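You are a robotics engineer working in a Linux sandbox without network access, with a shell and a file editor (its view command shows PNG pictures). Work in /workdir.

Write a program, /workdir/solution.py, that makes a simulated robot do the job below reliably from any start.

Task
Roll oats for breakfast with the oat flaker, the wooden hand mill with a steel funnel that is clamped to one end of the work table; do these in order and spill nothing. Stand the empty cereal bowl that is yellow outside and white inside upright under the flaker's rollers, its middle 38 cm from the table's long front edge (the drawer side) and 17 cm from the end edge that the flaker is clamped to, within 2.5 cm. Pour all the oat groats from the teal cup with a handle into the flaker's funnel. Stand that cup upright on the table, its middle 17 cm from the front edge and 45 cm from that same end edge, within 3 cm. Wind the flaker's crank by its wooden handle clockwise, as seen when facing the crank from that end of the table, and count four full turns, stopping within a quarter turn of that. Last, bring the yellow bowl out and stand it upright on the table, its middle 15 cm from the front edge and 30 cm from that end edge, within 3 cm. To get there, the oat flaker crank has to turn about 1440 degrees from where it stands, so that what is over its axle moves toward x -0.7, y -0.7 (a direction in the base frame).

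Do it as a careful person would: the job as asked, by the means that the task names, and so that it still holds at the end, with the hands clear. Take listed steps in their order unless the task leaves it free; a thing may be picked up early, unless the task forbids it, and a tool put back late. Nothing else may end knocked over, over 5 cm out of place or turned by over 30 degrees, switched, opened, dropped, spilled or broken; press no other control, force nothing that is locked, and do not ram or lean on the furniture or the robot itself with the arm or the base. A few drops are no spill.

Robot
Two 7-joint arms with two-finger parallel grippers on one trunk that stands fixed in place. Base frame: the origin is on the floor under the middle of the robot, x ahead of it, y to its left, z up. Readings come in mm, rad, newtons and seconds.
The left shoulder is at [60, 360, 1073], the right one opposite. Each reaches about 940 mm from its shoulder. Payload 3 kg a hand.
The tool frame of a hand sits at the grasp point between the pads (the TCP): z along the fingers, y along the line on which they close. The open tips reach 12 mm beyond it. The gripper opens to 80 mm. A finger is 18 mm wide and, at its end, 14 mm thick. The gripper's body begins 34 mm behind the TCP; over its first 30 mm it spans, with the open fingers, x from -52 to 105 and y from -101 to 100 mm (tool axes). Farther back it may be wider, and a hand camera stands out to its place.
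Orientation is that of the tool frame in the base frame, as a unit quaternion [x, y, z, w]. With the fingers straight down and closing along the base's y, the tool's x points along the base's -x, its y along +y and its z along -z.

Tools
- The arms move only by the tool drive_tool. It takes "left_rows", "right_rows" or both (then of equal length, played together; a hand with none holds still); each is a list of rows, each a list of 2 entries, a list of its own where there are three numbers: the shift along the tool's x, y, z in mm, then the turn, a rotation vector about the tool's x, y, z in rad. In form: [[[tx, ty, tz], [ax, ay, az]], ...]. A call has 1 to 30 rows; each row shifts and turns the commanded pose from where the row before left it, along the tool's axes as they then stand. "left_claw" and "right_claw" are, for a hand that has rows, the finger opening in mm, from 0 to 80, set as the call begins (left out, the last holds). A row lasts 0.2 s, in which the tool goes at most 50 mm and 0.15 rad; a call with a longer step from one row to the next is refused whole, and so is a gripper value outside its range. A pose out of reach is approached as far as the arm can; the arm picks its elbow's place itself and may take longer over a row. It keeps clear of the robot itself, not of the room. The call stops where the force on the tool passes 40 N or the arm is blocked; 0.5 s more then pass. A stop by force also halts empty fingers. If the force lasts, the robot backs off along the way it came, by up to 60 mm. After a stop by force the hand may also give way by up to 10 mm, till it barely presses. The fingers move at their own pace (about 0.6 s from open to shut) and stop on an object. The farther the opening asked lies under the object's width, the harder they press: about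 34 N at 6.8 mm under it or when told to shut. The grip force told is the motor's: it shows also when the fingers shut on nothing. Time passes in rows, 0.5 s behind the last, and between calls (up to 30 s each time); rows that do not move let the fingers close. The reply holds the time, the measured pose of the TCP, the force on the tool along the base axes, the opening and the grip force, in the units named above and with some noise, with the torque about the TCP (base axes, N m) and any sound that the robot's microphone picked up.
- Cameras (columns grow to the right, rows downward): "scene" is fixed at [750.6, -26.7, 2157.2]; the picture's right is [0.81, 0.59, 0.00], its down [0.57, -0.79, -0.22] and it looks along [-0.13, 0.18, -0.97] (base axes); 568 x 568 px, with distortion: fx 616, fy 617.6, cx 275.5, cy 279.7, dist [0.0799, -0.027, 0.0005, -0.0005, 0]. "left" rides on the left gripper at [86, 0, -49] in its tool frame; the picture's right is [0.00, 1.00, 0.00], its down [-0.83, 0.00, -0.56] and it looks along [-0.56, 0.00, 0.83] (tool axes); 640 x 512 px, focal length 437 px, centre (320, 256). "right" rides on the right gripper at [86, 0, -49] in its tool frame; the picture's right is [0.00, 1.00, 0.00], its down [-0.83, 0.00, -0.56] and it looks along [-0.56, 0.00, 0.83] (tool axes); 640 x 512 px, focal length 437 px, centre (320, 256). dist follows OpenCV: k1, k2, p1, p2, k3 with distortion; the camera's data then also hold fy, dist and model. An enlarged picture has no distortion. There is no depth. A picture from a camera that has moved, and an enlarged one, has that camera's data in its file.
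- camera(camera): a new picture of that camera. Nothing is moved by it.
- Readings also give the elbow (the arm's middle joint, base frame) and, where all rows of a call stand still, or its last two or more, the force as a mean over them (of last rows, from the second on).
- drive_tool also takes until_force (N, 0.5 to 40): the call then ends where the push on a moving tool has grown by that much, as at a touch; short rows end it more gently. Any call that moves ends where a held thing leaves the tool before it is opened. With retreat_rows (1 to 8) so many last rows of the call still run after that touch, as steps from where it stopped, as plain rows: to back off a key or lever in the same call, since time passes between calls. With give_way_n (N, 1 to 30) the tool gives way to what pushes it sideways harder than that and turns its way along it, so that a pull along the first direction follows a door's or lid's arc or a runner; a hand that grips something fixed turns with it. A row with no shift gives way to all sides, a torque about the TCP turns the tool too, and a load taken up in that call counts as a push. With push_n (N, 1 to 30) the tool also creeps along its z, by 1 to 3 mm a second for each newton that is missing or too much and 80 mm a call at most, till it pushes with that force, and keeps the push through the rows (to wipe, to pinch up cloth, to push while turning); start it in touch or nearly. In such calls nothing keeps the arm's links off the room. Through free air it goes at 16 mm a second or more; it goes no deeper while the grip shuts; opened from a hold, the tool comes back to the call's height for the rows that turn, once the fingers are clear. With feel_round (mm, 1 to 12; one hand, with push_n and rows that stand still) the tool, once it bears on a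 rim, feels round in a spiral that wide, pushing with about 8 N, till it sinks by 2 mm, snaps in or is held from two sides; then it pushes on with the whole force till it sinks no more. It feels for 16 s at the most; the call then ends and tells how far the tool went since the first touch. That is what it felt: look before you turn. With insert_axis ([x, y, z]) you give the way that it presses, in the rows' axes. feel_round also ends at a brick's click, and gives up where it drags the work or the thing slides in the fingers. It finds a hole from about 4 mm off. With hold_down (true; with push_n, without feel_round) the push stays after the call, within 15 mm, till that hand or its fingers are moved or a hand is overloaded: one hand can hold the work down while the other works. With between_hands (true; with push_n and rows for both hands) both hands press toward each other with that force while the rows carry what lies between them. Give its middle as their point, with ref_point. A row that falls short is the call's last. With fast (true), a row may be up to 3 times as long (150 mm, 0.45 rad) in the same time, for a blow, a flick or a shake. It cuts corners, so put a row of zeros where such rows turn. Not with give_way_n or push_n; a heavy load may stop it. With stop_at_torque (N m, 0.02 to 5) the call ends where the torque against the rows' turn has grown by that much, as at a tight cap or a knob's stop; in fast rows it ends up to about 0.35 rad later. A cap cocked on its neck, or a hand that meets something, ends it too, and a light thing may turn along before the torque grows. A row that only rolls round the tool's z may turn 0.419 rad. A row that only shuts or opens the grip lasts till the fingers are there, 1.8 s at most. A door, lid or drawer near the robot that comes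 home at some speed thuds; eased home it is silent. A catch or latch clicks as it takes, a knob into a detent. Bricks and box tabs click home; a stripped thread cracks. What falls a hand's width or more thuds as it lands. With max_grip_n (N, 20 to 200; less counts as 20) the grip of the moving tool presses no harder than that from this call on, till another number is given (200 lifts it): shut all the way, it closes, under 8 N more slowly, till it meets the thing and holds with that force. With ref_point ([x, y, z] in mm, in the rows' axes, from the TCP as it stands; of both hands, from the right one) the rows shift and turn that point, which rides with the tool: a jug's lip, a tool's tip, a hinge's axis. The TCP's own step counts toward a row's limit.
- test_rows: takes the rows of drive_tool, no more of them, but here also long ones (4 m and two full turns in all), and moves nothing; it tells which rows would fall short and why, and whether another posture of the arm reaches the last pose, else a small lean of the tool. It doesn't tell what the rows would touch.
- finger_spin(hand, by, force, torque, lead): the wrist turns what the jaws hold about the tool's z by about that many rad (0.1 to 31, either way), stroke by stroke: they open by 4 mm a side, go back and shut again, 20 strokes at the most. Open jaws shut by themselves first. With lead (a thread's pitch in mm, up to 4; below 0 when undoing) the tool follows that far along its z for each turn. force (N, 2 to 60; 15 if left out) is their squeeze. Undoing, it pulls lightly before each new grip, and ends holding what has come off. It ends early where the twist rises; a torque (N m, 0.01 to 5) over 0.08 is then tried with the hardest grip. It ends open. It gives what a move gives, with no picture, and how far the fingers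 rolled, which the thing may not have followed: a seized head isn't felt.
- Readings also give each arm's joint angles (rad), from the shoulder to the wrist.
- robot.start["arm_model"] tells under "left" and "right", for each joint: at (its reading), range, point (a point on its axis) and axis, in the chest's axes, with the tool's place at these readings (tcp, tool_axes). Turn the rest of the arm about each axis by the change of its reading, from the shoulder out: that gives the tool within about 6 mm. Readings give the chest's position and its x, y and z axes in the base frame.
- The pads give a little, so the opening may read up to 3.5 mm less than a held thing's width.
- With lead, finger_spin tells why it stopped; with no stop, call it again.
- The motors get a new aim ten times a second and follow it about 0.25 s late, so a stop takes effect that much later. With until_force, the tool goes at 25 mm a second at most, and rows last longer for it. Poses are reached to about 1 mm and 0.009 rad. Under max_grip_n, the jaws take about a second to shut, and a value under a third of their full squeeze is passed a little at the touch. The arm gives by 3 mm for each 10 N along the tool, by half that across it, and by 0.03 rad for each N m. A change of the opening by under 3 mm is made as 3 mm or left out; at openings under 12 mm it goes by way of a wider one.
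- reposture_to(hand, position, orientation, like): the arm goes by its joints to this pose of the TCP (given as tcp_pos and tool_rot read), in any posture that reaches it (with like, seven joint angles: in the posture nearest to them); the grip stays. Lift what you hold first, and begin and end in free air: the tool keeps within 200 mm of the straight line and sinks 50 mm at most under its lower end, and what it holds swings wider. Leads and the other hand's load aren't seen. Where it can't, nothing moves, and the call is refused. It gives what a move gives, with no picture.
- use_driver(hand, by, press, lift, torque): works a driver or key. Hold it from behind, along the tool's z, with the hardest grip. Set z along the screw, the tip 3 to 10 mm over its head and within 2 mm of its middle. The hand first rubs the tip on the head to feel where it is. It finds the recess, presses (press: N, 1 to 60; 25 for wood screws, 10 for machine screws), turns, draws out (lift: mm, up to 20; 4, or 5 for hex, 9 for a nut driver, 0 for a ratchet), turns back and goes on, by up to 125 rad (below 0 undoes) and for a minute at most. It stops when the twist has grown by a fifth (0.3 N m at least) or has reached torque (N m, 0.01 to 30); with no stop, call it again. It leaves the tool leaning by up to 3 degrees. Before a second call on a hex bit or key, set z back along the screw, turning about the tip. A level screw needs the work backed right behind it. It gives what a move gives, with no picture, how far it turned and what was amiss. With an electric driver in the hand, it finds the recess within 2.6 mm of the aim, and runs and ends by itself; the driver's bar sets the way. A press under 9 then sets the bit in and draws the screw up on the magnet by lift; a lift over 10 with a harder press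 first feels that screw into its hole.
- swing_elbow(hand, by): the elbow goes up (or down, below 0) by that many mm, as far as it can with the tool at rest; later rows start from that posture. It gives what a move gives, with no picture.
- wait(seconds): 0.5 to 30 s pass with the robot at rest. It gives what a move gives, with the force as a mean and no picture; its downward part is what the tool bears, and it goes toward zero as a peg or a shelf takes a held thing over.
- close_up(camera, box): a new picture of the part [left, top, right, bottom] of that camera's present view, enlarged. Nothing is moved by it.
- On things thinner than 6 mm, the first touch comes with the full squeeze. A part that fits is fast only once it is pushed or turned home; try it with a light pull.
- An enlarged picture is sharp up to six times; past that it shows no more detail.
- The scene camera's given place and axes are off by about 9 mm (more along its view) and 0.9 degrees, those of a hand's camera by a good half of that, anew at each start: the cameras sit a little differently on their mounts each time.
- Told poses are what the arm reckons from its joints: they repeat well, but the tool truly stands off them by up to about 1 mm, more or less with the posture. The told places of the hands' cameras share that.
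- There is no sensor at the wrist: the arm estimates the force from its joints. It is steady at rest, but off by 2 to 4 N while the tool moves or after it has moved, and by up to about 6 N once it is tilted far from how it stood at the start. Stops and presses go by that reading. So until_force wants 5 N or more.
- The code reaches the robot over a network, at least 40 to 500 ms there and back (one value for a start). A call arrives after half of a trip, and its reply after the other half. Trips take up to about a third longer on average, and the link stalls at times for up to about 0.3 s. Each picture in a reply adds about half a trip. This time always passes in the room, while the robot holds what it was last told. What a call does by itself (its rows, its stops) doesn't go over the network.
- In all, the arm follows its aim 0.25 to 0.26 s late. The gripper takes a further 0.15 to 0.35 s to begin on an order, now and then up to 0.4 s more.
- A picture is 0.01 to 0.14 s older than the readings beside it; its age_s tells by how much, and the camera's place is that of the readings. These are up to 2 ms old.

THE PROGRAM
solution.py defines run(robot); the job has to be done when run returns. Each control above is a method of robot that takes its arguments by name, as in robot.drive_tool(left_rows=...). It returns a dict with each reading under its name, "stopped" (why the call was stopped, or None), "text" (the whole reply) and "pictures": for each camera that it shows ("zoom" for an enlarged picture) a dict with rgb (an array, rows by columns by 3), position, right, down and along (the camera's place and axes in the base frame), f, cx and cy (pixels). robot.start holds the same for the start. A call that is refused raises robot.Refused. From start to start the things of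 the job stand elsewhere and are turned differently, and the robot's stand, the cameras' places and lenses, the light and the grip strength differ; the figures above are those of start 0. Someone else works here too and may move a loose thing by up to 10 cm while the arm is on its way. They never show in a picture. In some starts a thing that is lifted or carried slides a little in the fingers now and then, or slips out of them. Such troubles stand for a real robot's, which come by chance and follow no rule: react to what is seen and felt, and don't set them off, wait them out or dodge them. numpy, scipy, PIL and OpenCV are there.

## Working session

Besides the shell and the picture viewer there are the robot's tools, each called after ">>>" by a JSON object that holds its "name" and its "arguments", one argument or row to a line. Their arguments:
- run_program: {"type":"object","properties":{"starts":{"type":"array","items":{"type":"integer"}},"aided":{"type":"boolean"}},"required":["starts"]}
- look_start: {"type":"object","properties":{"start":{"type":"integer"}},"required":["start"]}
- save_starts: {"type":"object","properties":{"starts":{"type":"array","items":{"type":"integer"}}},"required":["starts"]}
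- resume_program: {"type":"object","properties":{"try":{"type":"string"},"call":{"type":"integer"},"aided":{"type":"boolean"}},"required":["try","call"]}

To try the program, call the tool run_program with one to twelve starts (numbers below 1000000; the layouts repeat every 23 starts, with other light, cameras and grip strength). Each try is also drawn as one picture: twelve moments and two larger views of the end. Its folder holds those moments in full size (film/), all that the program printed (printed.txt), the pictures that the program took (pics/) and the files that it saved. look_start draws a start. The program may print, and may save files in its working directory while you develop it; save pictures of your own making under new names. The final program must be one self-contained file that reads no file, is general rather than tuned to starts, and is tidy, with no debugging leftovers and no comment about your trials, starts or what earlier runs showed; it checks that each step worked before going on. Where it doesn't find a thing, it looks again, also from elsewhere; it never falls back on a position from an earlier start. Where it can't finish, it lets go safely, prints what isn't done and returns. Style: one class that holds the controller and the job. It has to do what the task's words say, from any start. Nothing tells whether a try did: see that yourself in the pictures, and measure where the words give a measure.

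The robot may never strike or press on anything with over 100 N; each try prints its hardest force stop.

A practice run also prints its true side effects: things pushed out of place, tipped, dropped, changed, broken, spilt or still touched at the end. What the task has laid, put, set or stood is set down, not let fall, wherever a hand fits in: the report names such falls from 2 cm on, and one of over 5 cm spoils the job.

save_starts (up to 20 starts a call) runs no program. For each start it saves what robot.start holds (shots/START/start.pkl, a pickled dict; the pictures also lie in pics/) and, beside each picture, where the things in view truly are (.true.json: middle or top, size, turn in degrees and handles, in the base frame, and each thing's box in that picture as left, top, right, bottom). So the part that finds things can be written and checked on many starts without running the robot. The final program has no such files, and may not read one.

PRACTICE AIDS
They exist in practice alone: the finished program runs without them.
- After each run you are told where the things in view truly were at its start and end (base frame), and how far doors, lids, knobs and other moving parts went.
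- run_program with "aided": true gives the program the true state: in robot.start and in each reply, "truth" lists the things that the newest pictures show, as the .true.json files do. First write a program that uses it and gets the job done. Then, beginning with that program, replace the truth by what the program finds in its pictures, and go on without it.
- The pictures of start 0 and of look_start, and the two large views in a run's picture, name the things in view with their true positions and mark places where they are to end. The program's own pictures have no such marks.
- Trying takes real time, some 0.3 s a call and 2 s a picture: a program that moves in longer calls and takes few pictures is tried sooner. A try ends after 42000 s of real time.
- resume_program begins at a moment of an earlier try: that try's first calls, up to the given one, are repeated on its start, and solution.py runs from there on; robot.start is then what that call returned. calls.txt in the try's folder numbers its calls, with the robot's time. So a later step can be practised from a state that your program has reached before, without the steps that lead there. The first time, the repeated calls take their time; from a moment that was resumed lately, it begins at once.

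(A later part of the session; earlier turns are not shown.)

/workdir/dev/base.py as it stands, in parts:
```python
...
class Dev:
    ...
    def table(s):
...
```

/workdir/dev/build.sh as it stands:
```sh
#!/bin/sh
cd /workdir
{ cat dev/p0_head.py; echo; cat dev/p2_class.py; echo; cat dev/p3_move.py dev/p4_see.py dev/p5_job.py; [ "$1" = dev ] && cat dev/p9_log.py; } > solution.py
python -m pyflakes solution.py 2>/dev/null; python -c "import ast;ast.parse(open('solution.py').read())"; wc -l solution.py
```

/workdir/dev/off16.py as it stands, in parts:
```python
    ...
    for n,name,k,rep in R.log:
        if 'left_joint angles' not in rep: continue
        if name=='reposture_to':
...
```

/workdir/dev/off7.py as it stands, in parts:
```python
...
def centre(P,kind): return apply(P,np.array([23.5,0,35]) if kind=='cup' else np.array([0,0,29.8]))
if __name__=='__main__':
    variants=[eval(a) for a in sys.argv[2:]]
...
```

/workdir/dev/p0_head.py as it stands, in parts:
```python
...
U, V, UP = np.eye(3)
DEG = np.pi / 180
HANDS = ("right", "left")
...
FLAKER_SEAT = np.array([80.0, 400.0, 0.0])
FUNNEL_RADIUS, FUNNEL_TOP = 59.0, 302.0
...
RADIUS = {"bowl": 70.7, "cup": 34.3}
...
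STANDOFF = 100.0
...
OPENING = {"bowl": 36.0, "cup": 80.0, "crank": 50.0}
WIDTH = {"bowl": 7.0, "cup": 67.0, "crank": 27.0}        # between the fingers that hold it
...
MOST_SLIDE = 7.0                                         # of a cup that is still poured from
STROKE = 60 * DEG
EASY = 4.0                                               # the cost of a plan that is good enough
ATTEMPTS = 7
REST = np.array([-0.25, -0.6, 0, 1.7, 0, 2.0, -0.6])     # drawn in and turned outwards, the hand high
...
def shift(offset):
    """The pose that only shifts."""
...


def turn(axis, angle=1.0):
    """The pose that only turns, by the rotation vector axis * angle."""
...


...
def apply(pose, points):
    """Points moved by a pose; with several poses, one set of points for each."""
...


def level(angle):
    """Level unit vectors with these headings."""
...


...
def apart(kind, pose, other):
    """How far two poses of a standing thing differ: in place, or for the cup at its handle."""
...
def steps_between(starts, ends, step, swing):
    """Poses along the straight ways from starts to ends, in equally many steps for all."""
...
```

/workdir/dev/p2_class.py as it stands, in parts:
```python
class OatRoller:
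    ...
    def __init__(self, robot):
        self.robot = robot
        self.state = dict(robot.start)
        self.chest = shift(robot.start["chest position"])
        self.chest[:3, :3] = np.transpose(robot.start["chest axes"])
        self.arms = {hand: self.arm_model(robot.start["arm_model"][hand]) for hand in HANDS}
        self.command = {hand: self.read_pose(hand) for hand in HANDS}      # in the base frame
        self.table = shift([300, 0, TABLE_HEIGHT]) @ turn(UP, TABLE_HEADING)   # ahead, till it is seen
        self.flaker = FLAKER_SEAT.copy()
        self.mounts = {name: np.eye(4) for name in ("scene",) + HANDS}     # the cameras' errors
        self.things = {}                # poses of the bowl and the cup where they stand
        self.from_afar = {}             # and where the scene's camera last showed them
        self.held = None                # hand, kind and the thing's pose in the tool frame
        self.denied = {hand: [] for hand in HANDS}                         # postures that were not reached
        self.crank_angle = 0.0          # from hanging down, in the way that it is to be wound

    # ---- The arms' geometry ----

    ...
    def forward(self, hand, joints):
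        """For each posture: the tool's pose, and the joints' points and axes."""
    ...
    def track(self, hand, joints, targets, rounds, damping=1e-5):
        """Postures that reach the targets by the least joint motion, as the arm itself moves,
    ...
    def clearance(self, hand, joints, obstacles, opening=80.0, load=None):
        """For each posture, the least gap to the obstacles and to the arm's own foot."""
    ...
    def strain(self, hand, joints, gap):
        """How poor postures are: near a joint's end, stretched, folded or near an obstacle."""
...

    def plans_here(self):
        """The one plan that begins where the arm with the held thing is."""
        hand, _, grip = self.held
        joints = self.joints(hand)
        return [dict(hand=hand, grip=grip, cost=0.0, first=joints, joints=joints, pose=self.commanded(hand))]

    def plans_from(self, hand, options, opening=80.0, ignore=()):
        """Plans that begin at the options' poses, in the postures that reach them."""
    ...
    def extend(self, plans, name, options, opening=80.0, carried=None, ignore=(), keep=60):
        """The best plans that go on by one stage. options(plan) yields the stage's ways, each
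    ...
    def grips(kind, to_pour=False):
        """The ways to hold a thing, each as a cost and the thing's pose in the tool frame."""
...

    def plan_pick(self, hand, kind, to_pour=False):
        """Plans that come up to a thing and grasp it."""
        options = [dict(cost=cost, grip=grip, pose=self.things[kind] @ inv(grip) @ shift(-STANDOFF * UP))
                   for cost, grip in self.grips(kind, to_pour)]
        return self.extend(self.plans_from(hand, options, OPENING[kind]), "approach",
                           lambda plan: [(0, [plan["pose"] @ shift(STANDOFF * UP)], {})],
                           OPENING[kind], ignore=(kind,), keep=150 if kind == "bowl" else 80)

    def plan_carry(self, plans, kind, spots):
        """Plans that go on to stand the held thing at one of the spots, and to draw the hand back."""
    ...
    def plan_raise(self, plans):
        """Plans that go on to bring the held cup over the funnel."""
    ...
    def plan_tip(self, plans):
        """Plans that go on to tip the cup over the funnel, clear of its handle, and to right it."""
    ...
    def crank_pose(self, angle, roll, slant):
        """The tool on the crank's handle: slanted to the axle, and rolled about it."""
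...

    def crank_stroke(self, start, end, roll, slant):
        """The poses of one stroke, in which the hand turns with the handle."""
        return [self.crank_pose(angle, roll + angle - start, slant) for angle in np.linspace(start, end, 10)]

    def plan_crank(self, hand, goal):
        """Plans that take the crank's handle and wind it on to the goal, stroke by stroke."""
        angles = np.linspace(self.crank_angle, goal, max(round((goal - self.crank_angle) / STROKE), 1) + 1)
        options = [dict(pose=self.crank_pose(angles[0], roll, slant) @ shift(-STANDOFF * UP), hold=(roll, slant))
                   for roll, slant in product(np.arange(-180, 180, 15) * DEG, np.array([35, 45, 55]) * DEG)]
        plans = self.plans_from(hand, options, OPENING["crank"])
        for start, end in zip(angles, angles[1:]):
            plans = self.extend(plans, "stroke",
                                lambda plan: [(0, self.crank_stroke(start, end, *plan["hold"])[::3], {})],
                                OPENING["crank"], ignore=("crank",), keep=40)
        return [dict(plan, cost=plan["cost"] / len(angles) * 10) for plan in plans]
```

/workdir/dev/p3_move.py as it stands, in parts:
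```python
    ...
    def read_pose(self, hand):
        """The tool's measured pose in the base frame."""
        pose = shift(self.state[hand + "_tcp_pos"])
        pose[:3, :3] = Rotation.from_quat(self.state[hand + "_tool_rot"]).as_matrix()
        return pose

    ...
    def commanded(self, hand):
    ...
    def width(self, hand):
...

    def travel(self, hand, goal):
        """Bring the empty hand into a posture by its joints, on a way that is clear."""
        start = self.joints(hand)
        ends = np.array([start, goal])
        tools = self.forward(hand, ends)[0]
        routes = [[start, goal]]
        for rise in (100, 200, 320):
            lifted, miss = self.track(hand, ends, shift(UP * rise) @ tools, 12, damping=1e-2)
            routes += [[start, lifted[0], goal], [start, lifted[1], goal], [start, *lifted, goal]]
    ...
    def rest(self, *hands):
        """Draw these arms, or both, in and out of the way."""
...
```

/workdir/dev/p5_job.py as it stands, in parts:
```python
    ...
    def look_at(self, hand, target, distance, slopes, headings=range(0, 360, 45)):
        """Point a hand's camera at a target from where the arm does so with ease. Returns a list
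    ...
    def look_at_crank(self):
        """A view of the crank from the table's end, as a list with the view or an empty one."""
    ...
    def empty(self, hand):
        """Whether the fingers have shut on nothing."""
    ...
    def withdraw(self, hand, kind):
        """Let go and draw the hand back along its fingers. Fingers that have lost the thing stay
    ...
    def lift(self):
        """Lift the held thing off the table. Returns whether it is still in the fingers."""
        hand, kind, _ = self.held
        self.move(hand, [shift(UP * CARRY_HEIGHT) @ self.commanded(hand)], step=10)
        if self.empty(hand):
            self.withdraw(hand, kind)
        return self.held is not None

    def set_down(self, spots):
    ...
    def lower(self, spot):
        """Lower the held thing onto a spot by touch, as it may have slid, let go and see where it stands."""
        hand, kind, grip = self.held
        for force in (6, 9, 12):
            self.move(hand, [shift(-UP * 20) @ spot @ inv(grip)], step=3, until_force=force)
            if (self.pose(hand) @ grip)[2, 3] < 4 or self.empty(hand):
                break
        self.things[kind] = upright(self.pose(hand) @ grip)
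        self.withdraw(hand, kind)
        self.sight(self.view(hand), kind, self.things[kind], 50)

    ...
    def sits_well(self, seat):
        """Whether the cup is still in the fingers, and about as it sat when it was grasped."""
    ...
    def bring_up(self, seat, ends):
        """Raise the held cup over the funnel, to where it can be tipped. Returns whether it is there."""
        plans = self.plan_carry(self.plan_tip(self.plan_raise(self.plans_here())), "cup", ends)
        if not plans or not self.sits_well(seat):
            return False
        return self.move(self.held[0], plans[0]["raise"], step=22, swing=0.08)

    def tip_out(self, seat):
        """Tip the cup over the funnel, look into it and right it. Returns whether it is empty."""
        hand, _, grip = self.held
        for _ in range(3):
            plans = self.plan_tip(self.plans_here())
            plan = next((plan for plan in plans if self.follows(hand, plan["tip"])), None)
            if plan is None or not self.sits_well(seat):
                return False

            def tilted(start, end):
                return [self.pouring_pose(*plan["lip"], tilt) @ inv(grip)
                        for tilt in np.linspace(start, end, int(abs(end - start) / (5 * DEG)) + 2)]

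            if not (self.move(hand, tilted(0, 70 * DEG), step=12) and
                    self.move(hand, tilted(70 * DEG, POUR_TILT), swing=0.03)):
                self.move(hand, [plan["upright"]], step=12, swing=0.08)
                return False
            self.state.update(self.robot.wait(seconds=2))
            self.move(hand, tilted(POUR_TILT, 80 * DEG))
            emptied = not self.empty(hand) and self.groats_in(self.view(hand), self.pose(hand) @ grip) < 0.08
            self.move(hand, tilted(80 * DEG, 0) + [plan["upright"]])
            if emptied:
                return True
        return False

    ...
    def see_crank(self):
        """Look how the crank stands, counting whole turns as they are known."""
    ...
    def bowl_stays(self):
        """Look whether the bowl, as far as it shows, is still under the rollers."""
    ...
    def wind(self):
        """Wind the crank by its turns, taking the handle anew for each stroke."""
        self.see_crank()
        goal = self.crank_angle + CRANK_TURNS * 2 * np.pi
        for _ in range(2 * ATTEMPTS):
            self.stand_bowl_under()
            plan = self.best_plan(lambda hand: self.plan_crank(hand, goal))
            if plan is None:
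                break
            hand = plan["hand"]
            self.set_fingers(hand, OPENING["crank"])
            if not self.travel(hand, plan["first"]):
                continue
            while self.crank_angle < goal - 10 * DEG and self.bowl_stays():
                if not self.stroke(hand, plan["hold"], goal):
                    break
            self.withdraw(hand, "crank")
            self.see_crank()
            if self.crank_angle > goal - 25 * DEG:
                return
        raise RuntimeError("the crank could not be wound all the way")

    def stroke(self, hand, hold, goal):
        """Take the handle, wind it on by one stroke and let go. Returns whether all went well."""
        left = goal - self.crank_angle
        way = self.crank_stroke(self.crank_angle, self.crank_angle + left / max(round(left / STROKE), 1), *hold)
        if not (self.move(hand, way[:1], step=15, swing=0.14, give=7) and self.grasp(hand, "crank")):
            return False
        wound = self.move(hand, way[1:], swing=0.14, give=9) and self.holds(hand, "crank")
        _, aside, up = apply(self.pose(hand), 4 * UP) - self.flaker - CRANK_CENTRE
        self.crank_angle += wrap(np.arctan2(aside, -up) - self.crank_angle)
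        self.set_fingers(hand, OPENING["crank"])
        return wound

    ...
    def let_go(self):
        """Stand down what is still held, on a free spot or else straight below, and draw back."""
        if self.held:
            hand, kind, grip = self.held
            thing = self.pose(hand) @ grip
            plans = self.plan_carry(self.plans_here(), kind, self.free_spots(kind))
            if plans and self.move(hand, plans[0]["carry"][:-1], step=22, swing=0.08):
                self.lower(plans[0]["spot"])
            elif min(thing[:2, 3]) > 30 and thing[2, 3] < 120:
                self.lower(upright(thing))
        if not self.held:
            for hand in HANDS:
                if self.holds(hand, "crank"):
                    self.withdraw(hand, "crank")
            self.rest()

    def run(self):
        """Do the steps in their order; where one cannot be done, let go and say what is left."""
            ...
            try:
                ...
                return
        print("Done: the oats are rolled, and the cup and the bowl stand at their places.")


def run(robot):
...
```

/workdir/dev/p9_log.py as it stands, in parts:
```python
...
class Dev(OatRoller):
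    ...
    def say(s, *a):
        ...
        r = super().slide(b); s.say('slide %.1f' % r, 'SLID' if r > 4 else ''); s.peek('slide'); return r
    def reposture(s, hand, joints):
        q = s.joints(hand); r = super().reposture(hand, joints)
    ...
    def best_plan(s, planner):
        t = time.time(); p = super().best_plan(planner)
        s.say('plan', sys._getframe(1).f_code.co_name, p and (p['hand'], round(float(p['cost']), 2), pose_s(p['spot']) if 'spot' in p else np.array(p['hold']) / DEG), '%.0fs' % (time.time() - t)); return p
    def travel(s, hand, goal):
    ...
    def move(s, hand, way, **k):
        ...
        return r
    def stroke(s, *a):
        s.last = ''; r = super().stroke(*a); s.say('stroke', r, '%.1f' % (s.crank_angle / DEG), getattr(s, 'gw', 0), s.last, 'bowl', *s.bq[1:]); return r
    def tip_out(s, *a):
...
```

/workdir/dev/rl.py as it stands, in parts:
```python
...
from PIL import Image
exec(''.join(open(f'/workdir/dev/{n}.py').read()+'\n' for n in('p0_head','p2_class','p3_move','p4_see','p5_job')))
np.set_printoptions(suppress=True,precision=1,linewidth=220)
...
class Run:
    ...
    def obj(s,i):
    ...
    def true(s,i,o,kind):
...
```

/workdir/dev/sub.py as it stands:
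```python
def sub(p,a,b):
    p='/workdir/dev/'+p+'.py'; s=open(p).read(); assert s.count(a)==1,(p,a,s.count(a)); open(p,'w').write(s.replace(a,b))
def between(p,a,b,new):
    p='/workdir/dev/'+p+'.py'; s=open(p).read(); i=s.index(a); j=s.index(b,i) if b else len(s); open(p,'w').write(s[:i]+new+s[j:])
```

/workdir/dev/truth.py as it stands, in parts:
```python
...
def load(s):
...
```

```bash
cd /workdir; cp -r dev /tmp/dev_bak1; python - <<'E'
exec(open('dev/sub.py').read())
between('p3_move','    def travel(self','    def reposture(','''    def link_costs(self, hand, ends, starts, goals):
        """What the straight ways by the joints from starts to goals cost, as links of a route
        between two ends. Near these the arm may come as close to things as it is there."""
        obstacles, opening = self.obstacles(hand), self.width(hand)
        dense = np.linspace(starts, goals, 24).reshape(-1, 7)
        at_ends, gaps = (self.clearance(hand, joints, obstacles, opening) for joints in (ends, dense))
        end_places, places = (self.forward(hand, joints)[0][:, :3, 3] for joints in (ends, dense))
        wanted = np.minimum((at_ends + norm(places[:, None] - end_places, axis=2) / 5).min(1), 60)
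        least = np.minimum(np.maximum(wanted - 30, at_ends.min()), 15) - 3
        cost = np.where(gaps > least, np.maximum(wanted - gaps, 0) / 8, np.inf)
        cost += sum(norm(dense - posture, axis=1) < 0.3 for posture in self.denied[hand])
        return cost.reshape(24, -1).max(0) + np.abs(goals - starts).max(1)

    def route(self, hand, goal):
        """Postures that lead to a goal on a clear way, or None. The way may lift the hand at either
        end; if that is not enough, it goes by random postures round about."""
        ends = np.array([self.joints(hand), goal])
        tools = self.forward(hand, ends)[0]
        likely = np.vstack([ends, REST] + [self.track(hand, ends, shift(UP * rise) @ tools, 12, damping=1e-2)[0]
                                           for rise in (100, 200, 320)])
        best, route = np.inf, None
        for count in (0, 300, 300, 300):
            one, other = self.random.choice(likely, (2, count))
            drawn = one + (other - one) * self.random.random((count, 1)) + self.random.normal(0, 0.3, (count, 7))
            nodes = np.vstack([likely, drawn])
            gaps = self.clearance(hand, nodes, self.obstacles(hand))
            nodes = np.vstack([ends, nodes[2:][self.strain(hand, nodes, gaps)[2:] < 4]])
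            out, back = (self.link_costs(hand, ends, end[None], nodes) for end in ends)
            to_start, to_goal = np.abs(nodes - ends[:, None]).max(2)
            firsts, seconds = np.transpose(list(product(np.argsort(out + to_goal / 2)[:18],
                                                        np.argsort(back + to_start / 2)[:18])))
            costs = out[firsts] + self.link_costs(hand, ends, nodes[firsts], nodes[seconds]) + back[seconds]
            costs += 0.1 * (firsts > 1) + 0.1 * ((seconds > 1) & (seconds != firsts))
            if costs.min() < best:
                best, route = costs.min(), nodes[[0, firsts[costs.argmin()], seconds[costs.argmin()], 1]]
            if best < to_goal[0] + 2.5:
                break
        return route

    def travel(self, hand, goal):
        """Bring the empty hand into a posture by its joints. Returns whether it got there."""
        route = self.route(hand, goal)
        if route is None:
            self.denied[hand].append(goal)
            return False
        for start, end in zip(route, route[1:]):
            for joints in np.linspace(start, end, int(np.ceil(np.abs(end - start).max())) + 1)[1:]:
                before = self.joints(hand)
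                if not self.reposture(hand, joints):
                    self.denied[hand] += [joints, goal]
                    if norm(self.joints(hand) - before) > 0.05:
                        self.reposture(hand, before)
                    return False
        return True

''')
sub('p2_class','''        self.crank_angle = 0.0          # from hanging down, in the way that it is to be wound
''','''        self.crank_angle = 0.0          # from hanging down, in the way that it is to be wound
        self.random = np.random.default_rng(0)
''')
sub('p2_class','''    def plans_here(self):
        """The one plan that begins where the arm with the held thing is."""
        hand, _, grip = self.held
        joints = self.joints(hand)
        return [dict(hand=hand, grip=grip, cost=0.0, first=joints, joints=joints, pose=self.commanded(hand))]
''','''    def plans_here(self, hand, **notes):
        """The one plan that begins where the arm is."""
        return [dict(notes, hand=hand, cost=0.0, joints=self.joints(hand), pose=self.commanded(hand))]
''')
sub('p2_class','''        return self.extend(self.plans_from(hand, options, OPENING[kind]), "approach",
                           lambda plan: [(0, [plan["pose"] @ shift(STANDOFF * UP)], {})],
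                           OPENING[kind], ignore=(kind,), keep=150 if kind == "bowl" else 80)
''','''        return self.plan_approach(hand, kind, options, keep=150 if kind == "bowl" else 80)
''')
sub('p2_class','''        options = [dict(cost=cost, grip=grip, pose=self.things[kind] @ inv(grip) @ shift(-STANDOFF * UP))
                   for cost, grip in self.grips(kind, to_pour)]
''','''        options = [dict(cost=cost, grip=grip, pose=self.things[kind] @ inv(grip))
                   for cost, grip in self.grips(kind, to_pour)]
''')
sub('p2_class','''    def plan_pick(self, hand''','''    def plan_approach(self, hand, kind, options, keep):
        """Plans that come up to the options' poses along the open fingers."""
        options = [dict(option, pose=option["pose"] @ shift(-STANDOFF * UP)) for option in options]
        return self.extend(self.plans_from(hand, options, OPENING[kind]), "approach",
                           lambda plan: [(0, [plan["pose"] @ shift(STANDOFF * UP)], {})],
                           OPENING[kind], ignore=(kind,), keep=keep)

    def plan_pick(self, hand''')
between('p2_class','    def crank_stroke(',None,'''    def crank_stroke(self, start, end, roll, slant):
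        """The poses of one stroke, in which the hand turns with the handle."""
        return [self.crank_pose(angle, roll + angle - start, slant) for angle in np.linspace(start, end, 10)]

    def stroke_ends(self, goal):
        """The crank's angles from here to the goal, about a stroke apart."""
        return np.linspace(self.crank_angle, goal, max(round((goal - self.crank_angle) / STROKE), 1) + 1)

    def plan_crank(self, hand, goal):
        """Plans that come up to the crank's handle and wind it."""
        options = [dict(pose=self.crank_pose(self.crank_angle, *hold), holds=[hold])
                   for hold in product(np.arange(-180, 180, 15) * DEG, CRANK_SLANTS)]
        return self.plan_strokes(self.plan_approach(hand, "crank", options, keep=80), goal, keep=80)

    def plan_strokes(self, plans, goal, keep=30):
        """Plans that go on with the strokes of the next turn, or with as many as the hand can do.
        Each stroke's hold on the handle is much like the one before."""
        def ways(plan):
            for change in ((0, 0), (25, 0), (-25, 0), (0, 10), (0, -10)):
                hold = plan["holds"][-1] + np.multiply(change, DEG)
                if np.isclose(hold[1], CRANK_SLANTS).any():
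                    way = self.crank_stroke(start, end, *hold)[::3]
                    yield 0.03 * any(change), way, dict(holds=plan["holds"] + [hold])

        angles, furthest = self.stroke_ends(goal)[:7], []
        for done, (start, end) in enumerate(zip(angles, angles[1:]), 1):
            plans = self.extend(plans, "stroke", ways, OPENING["crank"], ignore=("crank",), keep=keep)
            undone = len(angles) - 1 - done
            furthest = [dict(plan, cost=6 * plan["cost"] / done + 10 * undone) for plan in plans] or furthest
        return furthest
''')
sub('p0_head','''STROKE = 60 * DEG
''','''STROKE = 60 * DEG                                        # of the crank, between two grips
CRANK_SLANTS = np.array([35, 45, 55, 65]) * DEG          # of the fingers to its handle
''')
sub('p5_job','''        hand, kind, _ = self.held
        for _ in range(3):
            if self.empty(hand):
                return self.withdraw(hand, kind)
            here = self.plans_here()
''','''        hand, kind, grip = self.held
        for _ in range(3):
            if self.empty(hand):
                return self.withdraw(hand, kind)
            here = self.plans_here(hand, grip=grip)
''')
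sub('p5_job','''        plans = self.plan_carry(self.plan_tip(self.plan_raise(self.plans_here())), "cup", ends)
        if not plans or not self.sits_well(seat):
            return False
        return self.move(self.held[0], plans[0]["raise"], step=22, swing=0.08)
''','''        hand, _, grip = self.held
        plans = self.plan_carry(self.plan_tip(self.plan_raise(self.plans_here(hand, grip=grip))), "cup", ends)
        return bool(plans) and self.sits_well(seat) and self.move(hand, plans[0]["raise"], step=22, swing=0.08)
''')
sub('p5_job','plans = self.plan_tip(self.plans_here())','plans = self.plan_tip(self.plans_here(hand, grip=grip))')
sub('p5_job','self.plan_carry(self.plans_here(), kind','self.plan_carry(self.plans_here(hand, grip=grip), kind')
between('p5_job','            while self.crank_angle < goal','            self.withdraw(hand, "crank")\n            self.see_crank()','''            if self.move(hand, plan["approach"], step=15, give=7):
                self.strokes(hand, plan["holds"][0], goal)
''')
sub('p5_job','''    def stroke(self, hand, hold, goal):
        """Take the handle, wind it on by one stroke and let go. Returns whether all went well."""
        left = goal - self.crank_angle
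        way = self.crank_stroke(self.crank_angle, self.crank_angle + left / max(round(left / STROKE), 1), *hold)
''','''    def strokes(self, hand, hold, goal):
        """Wind on towards the goal for as long as this hand can and the bowl stays under the rollers."""
        while self.crank_angle < goal - 10 * DEG:
            plans = self.plan_strokes(self.plans_here(hand, holds=[hold]), goal)
            if not plans or not self.bowl_stays():
                return
            hold = plans[0]["holds"][1]
            if not self.stroke(hand, self.crank_stroke(*self.stroke_ends(goal)[:2], *hold)):
                return

    def stroke(self, hand, way):
        """Take the handle, wind it along the way and let go. Returns whether all went well."""
''')
sub('p9_log',"np.array(p['hold']) / DEG","np.round(np.array(p['holds']) / DEG).astype(int).tolist()")
sub('p9_log',"""    def stroke(s, *a):
""","""    def plan_strokes(s, *a, **k):
        t = time.time(); p = super().plan_strokes(*a, **k)
        s.ps = p and '%.1f %s %d %.1fs' % (p[0]['cost'], np.round(p[0]['holds'][1] / DEG), len(p[0]['holds']) - 1, time.time() - t)
        if not p and sys._getframe(1).f_code.co_name == 'strokes': s.say('NO STROKE None')
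        return p
    def route(s, hand, goal):
        t = time.time(); r = super().route(hand, goal)
        if time.process_time() - getattr(s, 'pt', 0) >= 0 and r is not None and s.drew != s.random.bit_generator.state['state']['state']: s.say('ROUTE drawn', hand, np.round(r, 1).tolist())
        s.drew = s.random.bit_generator.state['state']['state']; return r
    drew = np.random.default_rng(0).bit_generator.state['state']['state']
    def stroke(s, *a):
""")
sub('p9_log',"'bowl', *s.bq[1:])","s.ps, 'bowl', *s.bq[1:2])")
E
cat > dev/off15.py <<'E'
exec(open('/workdir/dev/rl.py').read())
R=Run('017_start130'); o=R.obj(len(R.snaps)-1); o.state.update(R.log[-3][3])
def show(o,hand,goal):
    t=time.time(); r=o.route(hand,goal); t=time.time()-t
    if r is None: print('NONE',t); return
    d=np.vstack([np.linspace(a,b,10) for a,b in zip(r,r[1:])]); print('%.1fs'%t,np.abs(np.diff(r,axis=0)).max(1),o.clearance(hand,d,o.obstacles(hand),o.width(hand)).round().astype(int).tolist())
for k in range(5): show(o,'left',REST)
R=Run('017_start107'); o=R.obj(len(R.snaps)-1); o.state.update([x for x in R.log if 'left_width' in x[3]][-1][3])
for h in HANDS:
    t=time.time(); P=o.plan_crank(h,8*np.pi); print(h,time.time()-t)
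    for p in P[:40:8]:
        print(p['cost'],np.round(np.array(p['holds'])/DEG).tolist()); show(o,h,p['first'])
E
python dev/off15.py
```

```text
0.9s [0.  1.2 0.7] [65, 65, 65, 65, 65, 65, 65, 65, 65, 65, 65, 94, 64, 90, 143, 104, 72, 61, 121, 217, 217, 210, 208, 209, 203, 202, 205, 203, 193, 187]
0.7s [0.  1.2 0.6] [65, 65, 65, 65, 65, 65, 65, 65, 65, 65, 65, 94, 89, 69, 84, 77, 99, 136, 154, 170, 170, 136, 111, 105, 117, 132, 150, 171, 194, 187]
0.7s [1.5 0.6 0. ] [65, 103, 87, 87, 77, 101, 114, 91, 92, 121, 121, 100, 96, 108, 134, 143, 160, 182, 190, 187, 187, 187, 187, 187, 187, 187, 187, 187, 187, 187]
0.9s [0.5 1.2 0.4] [65, 76, 78, 78, 81, 86, 92, 91, 88, 76, 76, 68, 102, 70, 78, 113, 99, 81, 109, 161, 161, 167, 177, 188, 197, 201, 206, 205, 195, 187]
0.7s [1.5 0.6 0. ] [65, 97, 73, 145, 112, 83, 78, 177, 306, 352, 352, 350, 344, 311, 286, 259, 242, 223, 202, 187, 187, 187, 187, 187, 187, 187, 187, 187, 187, 187]
right 1.9815788269042969
8.895747332769954 [[75.0, 55.0], [75.0, 55.0], [75.0, 45.0], [75.0, 55.0], [50.0, 55.0], [50.0, 55.0], [75.0, 55.0]]
1.0s [0.6 1.6 0.4] [323, 315, 309, 304, 301, 300, 301, 302, 305, 309, 309, 315, 320, 300, 266, 174, 84, 71, 86, 49, 49, 46, 42, 38, 38, 40, 41, 34, 25, 19]
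9.471142919183116 [[75.0, 55.0], [75.0, 55.0], [75.0, 45.0], [75.0, 55.0], [50.0, 55.0], [50.0, 65.0], [50.0, 55.0]]
0.7s [0.  1.6 0.7] [323, 323, 323, 323, 323, 323, 323, 323, 323, 323, 323, 299, 280, 260, 170, 81, 73, 87, 84, 113, 113, 103, 95, 81, 66, 53, 40, 30, 22, 19]
9.906293660171562 [[75.0, 55.0], [75.0, 55.0], [75.0, 45.0], [75.0, 55.0], [75.0, 55.0], [75.0, 65.0], [75.0, 55.0]]
0.8s [0.  2.1 0.7] [323, 323, 323, 323, 323, 323, 323, 323, 323, 323, 323, 291, 272, 259, 218, 144, 116, 119, 117, 121, 121, 108, 95, 82, 71, 57, 45, 34, 26, 19]
10.091810328592718 [[75.0, 55.0], [75.0, 55.0], [100.0, 55.0], [75.0, 55.0], [75.0, 55.0], [50.0, 55.0], [50.0, 55.0]]
1.0s [0.  2.4 0.7] [323, 323, 323, 323, 323, 323, 323, 323, 323, 323, 323, 295, 272, 256, 228, 146, 97, 95, 65, 97, 97, 79, 64, 65, 62, 53, 58, 47, 32, 19]
10.174207967308803 [[75.0, 55.0], [50.0, 55.0], [50.0, 45.0], [50.0, 55.0], [50.0, 45.0], [50.0, 55.0], [50.0, 65.0]]
0.8s [0.  1.8 0.6] [323, 323, 323, 323, 323, 323, 323, 323, 323, 323, 323, 307, 287, 274, 260, 167, 84, 63, 90, 122, 122, 107, 92, 79, 69, 61, 48, 35, 25, 19]
left 2.70566987991333
9.964388307030113 [[-120.0, 45.0], [-120.0, 45.0], [-95.0, 45.0], [-120.0, 45.0], [-120.0, 55.0], [-120.0, 65.0], [-120.0, 55.0]]
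0.9s [0.3 0.9 0.7] [182, 173, 163, 156, 141, 120, 99, 79, 65, 61, 61, 92, 89, 72, 67, 62, 46, 48, 57, 69, 69, 63, 57, 54, 53, 52, 42, 35, 31, 29]
10.279755452107585 [[-120.0, 45.0], [-120.0, 45.0], [-95.0, 45.0], [-120.0, 45.0], [-120.0, 55.0], [-120.0, 65.0], [-145.0, 65.0]]
2.3s [0.4 0.9 0.5] [182, 191, 199, 180, 162, 146, 133, 123, 118, 120, 120, 122, 116, 90, 74, 56, 47, 53, 53, 45, 45, 53, 46, 39, 34, 30, 26, 24, 23, 23]
10.40387687265256 [[-120.0, 45.0], [-95.0, 45.0], [-95.0, 45.0], [-120.0, 45.0], [-120.0, 55.0], [-120.0, 65.0], [-95.0, 65.0]]
1.4s [0.  1.2 1.1] [182, 182, 182, 182, 182, 182, 182, 182, 182, 182, 182, 177, 171, 152, 128, 111, 82, 68, 67, 51, 51, 60, 70, 61, 50, 40, 33, 28, 27, 29]
10.518086602663075 [[-90.0, 45.0], [-90.0, 45.0], [-90.0, 45.0], [-115.0, 45.0], [-115.0, 55.0], [-115.0, 65.0], [-115.0, 55.0]]
0.7s [0.  0.9 0.8] [182, 182, 182, 182, 182, 182, 182, 182, 182, 182, 182, 169, 160, 153, 140, 127, 120, 109, 86, 73, 73, 65, 55, 45, 40, 37, 37, 39, 41, 37]
10.58264838284082 [[-105.0, 45.0], [-130.0, 45.0], [-105.0, 45.0], [-130.0, 45.0], [-130.0, 55.0], [-130.0, 65.0], [-130.0, 65.0]]
1.4s [0.2 1.1 0.6] [182, 187, 191, 195, 199, 204, 208, 212, 215, 219, 219, 208, 189, 170, 146, 106, 74, 50, 42, 50, 50, 50, 50, 51, 51, 44, 38, 33, 29, 25]
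```

```bash
cd /workdir; cat > dev/fake.py <<'E'
import sys,time; sys.path.insert(0,'/workdir/dev')
import truth as TR, numpy as np
exec(''.join(open(f'/workdir/dev/{n}.py').read()+'\n' for n in('p0_head','p2_class','p3_move','p4_see','p5_job')))
np.set_printoptions(suppress=True,precision=1,linewidth=220)
class Rb:
    class Refused(Exception): pass
    def wait(s,**k): return {}
class Fake(OatRoller):
    def put(s,h,q):
        s.state[h+'_joint angles']=q; P=s.table@s.forward(h,q[None])[0][0]
        s.state[h+'_tcp_pos']=P[:3,3]; s.state[h+'_tool_rot']=Rotation.from_matrix(P[:3,:3]).as_quat(); s.command[h]=P; s.state['stopped']=None
    def survey(s):
        s.log=[]; s.mingap=99
        for h in HANDS: s.put(h,s.joints(h))
        s.rest('right')
        if not s.look_at("left", s.flaker + UP * FUNNEL_TOP, 320, (66, 78, 90)): s.log.append('NOLOOK1')
        s.rest('left')
        if not s.look_at("right", np.array([180, 140, 0]), 560, (60, 75, 90)): s.log.append('NOLOOK2')
        s.rest('right')
        if not s.look_at_crank(): s.log.append('NOLOOK3')
    def view(s,name,p=None): return dict(name=name)
    def sight(s,view,kind,*a,**k): s.things[kind]=s.true[kind].copy(); return True
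    def reposture(s,h,q): s.put(h,q); return True
    def route(s,h,g):
        r=super().route(h,g)
        if r is None: s.log.append('NOROUTE '+h+' '+sys._getframe(2).f_code.co_name)
        return r
    def set_fingers(s,h,w): s.state[h+'_width']=w
    def grasp(s,h,kind): s.state[h+'_width']=WIDTH[kind]; return True
    def move(s,h,way,step=30,swing=.1,give=5,**k):
        q=s.joints(h)[None]; P=s.commanded(h)
        for e in way:
            for T in steps_between(P[None],e[None],30,.14): q,miss=s.track(h,q,T,3)
            P=e
        s.put(h,q[0])
        if miss[0]>give: s.log.append('short '+sys._getframe(1).f_code.co_name)
        return miss[0]<give
    def lower(s,spot):
        h,kind,grip=s.held; s.move(h,[spot@inv(grip)])
        s.true[kind]=shift([*s.rng.normal(0,2,2),0])@spot; s.things[kind]=s.true[kind].copy(); s.withdraw(h,kind)
    def follows(s,*a): return True
    def rim_steps(s): return 0
    def slide(s,b): return 0
    def groats_in(s,*a): return 0
    def find_crank(s,v): return s.crank_angle,1
    def best_plan(s,pl):
        p=super().best_plan(pl); s.log.append(sys._getframe(1).f_code.co_name[:4]+(' %s%.1f'%(p['hand'][0],p['cost']) if p else ' NONE')); return p
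def run1(seed):
    rng=np.random.default_rng(seed); d,t=TR.load(seed%23); r=Rb(); r.start=d; o=Fake(r); o.rng=rng
    o.table=shift(t['corner'])@turn(UP,-45*DEG); Ti=inv(o.table)
    o.true={'bowl':shift(apply(Ti,t['bowl'])),'cup':shift(apply(Ti,t['cup']))@turn(UP,90*DEG)}
    if seed>=1000:   # another layout's stand
        o.table=shift(TR.load(int(rng.integers(23)))[1]['corner'])@turn(UP,-45*DEG)
    if seed>=23:     # moved by someone
        for kind in o.true:
            for k in range(100):
                P=shift(level(rng.uniform(0,7))*rng.uniform(30,100))@o.true[kind]; u,v=P[:2,3]; r_=RADIUS[kind]
                if min(u,v)>r_*.7 and norm((P-o.true['cup' if kind=='bowl' else 'bowl'])[:2,3])>125 and (v<270-r_ or u<395-r_) and v<400 and norm(P[:2,3]-[60,400])>130:
                    o.true[kind]=P; break
    head=f"{seed} stand {apply(o.table,FLAKER_SEAT)[:2].round()} bowl {o.true['bowl'][:2,3].round()} cup {o.true['cup'][:2,3].round()}"
    t0=time.time(); import io,contextlib; f=io.StringIO()
    with contextlib.redirect_stdout(f): o.run()
    print(head,'%.0fs'%(time.time()-t0),f.getvalue().strip()[:70].replace(': the oats are rolled, and the cup and the bowl stand at their pla',''),'|',', '.join(o.log),flush=True)
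if __name__=='__main__':
    for s in map(int,sys.argv[1:]): run1(s)
E
export OMP_NUM_THREADS=1; (python dev/fake.py 15 0 1 2 3 4 5 6 7 8 9 10 > /tmp/a.txt 2>&1 &); timeout 570 python dev/fake.py 11 12 13 14 16 17 18 19 20 21 22 > /tmp/b.txt 2>&1; cat /tmp/a.txt /tmp/b.txt
```

```text
15 stand [502. 106.] bowl [ 79. 168.] cup [307. 273.] 64s Done | tran r1.3, pour l5.1, tran r2.7, pour r2.6, wind r8.9, tran r1.2
0 stand [750. 283.] bowl [147. 116.] cup [380.  27.] 51s Done | tran r1.5, pour l10.9, tran r2.6, pour l3.9, wind l2.6, tran r2.1
1 stand [573. 177.] bowl [158. 109.] cup [285.  99.] 34s Done | tran r1.5, pour r3.0, wind l4.2, tran r0.8
2 stand [644. 177.] bowl [ 85. 179.] cup [480.  19.] 35s Done | tran r0.9, pour r3.1, wind l2.7, tran r0.8
3 stand [573. 106.] bowl [ 76. 181.] cup [241.  74.] 38s Done | tran r2.5, tran r0.7, pour r3.2, wind l4.7, tran r0.7
4 stand [785. 106.] bowl [143. 189.] cup [451.  90.] 59s Done | tran r0.9, pour r6.2, tran r3.1, pour l4.6, tran r0.2, wind l2.5, tran r1.2
5 stand [573. 106.] bowl [203. 195.] cup [462. 153.] 40s Done | tran r0.7, pour r4.2, wind l4.7, tran r1.0
6 stand [714. 106.] bowl [200. 163.] cup [407. 119.] 42s Done | tran r0.7, pour r3.4, wind l2.6, tran r0.6
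7 stand [573. 177.] bowl [263. 164.] cup [578. 159.] 42s Done | tran r0.7, pour r3.3, wind l4.2, tran r0.8
8 stand [573. 177.] bowl [132. 150.] cup [307. 168.] 39s Done | tran r1.0, pour r3.1, wind l4.2, tran r1.3
9 stand [573. 177.] bowl [ 83. 120.] cup [265. 212.] 38s Done | tran r1.7, pour r3.3, wind l4.2, tran r1.0
11 stand [644. 106.] bowl [117. 167.] cup [345. 263.] 63s Done | tran r0.9, pour r6.1, tran r3.3, pour r3.3, wind l2.9, tran r0.8
12 stand [714. 177.] bowl [153. 112.] cup [374.  24.] 37s Done | tran r0.7, pour r4.5, wind l2.6, tran r0.9
13 stand [573. 177.] bowl [225. 155.] cup [586.  55.] 39s Done | tran r0.7, tran r0.7, pour r3.3, wind l4.2, tran r0.7
14 stand [714. 318.] bowl [186. 210.] cup [350. 220.] 45s Done | tran r1.4, pour l5.7, tran r2.4, pour l2.6, wind l2.6, tran r1.6
16 stand [644. 247.] bowl [192. 195.] cup [493.  93.] 52s Done | tran r0.7, pour r5.3, tran r2.7, pour r3.5, wind l2.6, tran r1.0
17 stand [573. 177.] bowl [248. 138.] cup [396. 114.] 38s Done | tran r0.6, pour r2.9, wind l4.2, tran r0.6
18 stand [714. 247.] bowl [143. 102.] cup [440.  19.] 57s Done | tran r0.7, pour r9.4, tran r5.5, pour l5.3, wind l2.5, tran r1.1
19 stand [714. 177.] bowl [174. 128.] cup [519. 138.] 37s Done | tran r0.6, pour r4.7, wind l2.6, tran r0.9
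20 stand [714. 247.] bowl [223. 112.] cup [535.  93.] 58s Done | tran r0.7, pour r9.2, tran r5.6, pour l5.3, wind l2.5, tran r1.2
21 stand [644. 177.] bowl [157. 165.] cup [525. 168.] 39s Done | tran r0.7, pour r3.3, wind l2.7, tran r0.8
22 stand [644. 106.] bowl [238. 159.] cup [292. 288.] 59s Done | tran r1.6, pour r7.2, tran r2.9, pour r3.0, wind l2.9, tran r1.1
```

```bash
cd /workdir; sh dev/build.sh dev
```

```text
1466 solution.py
```

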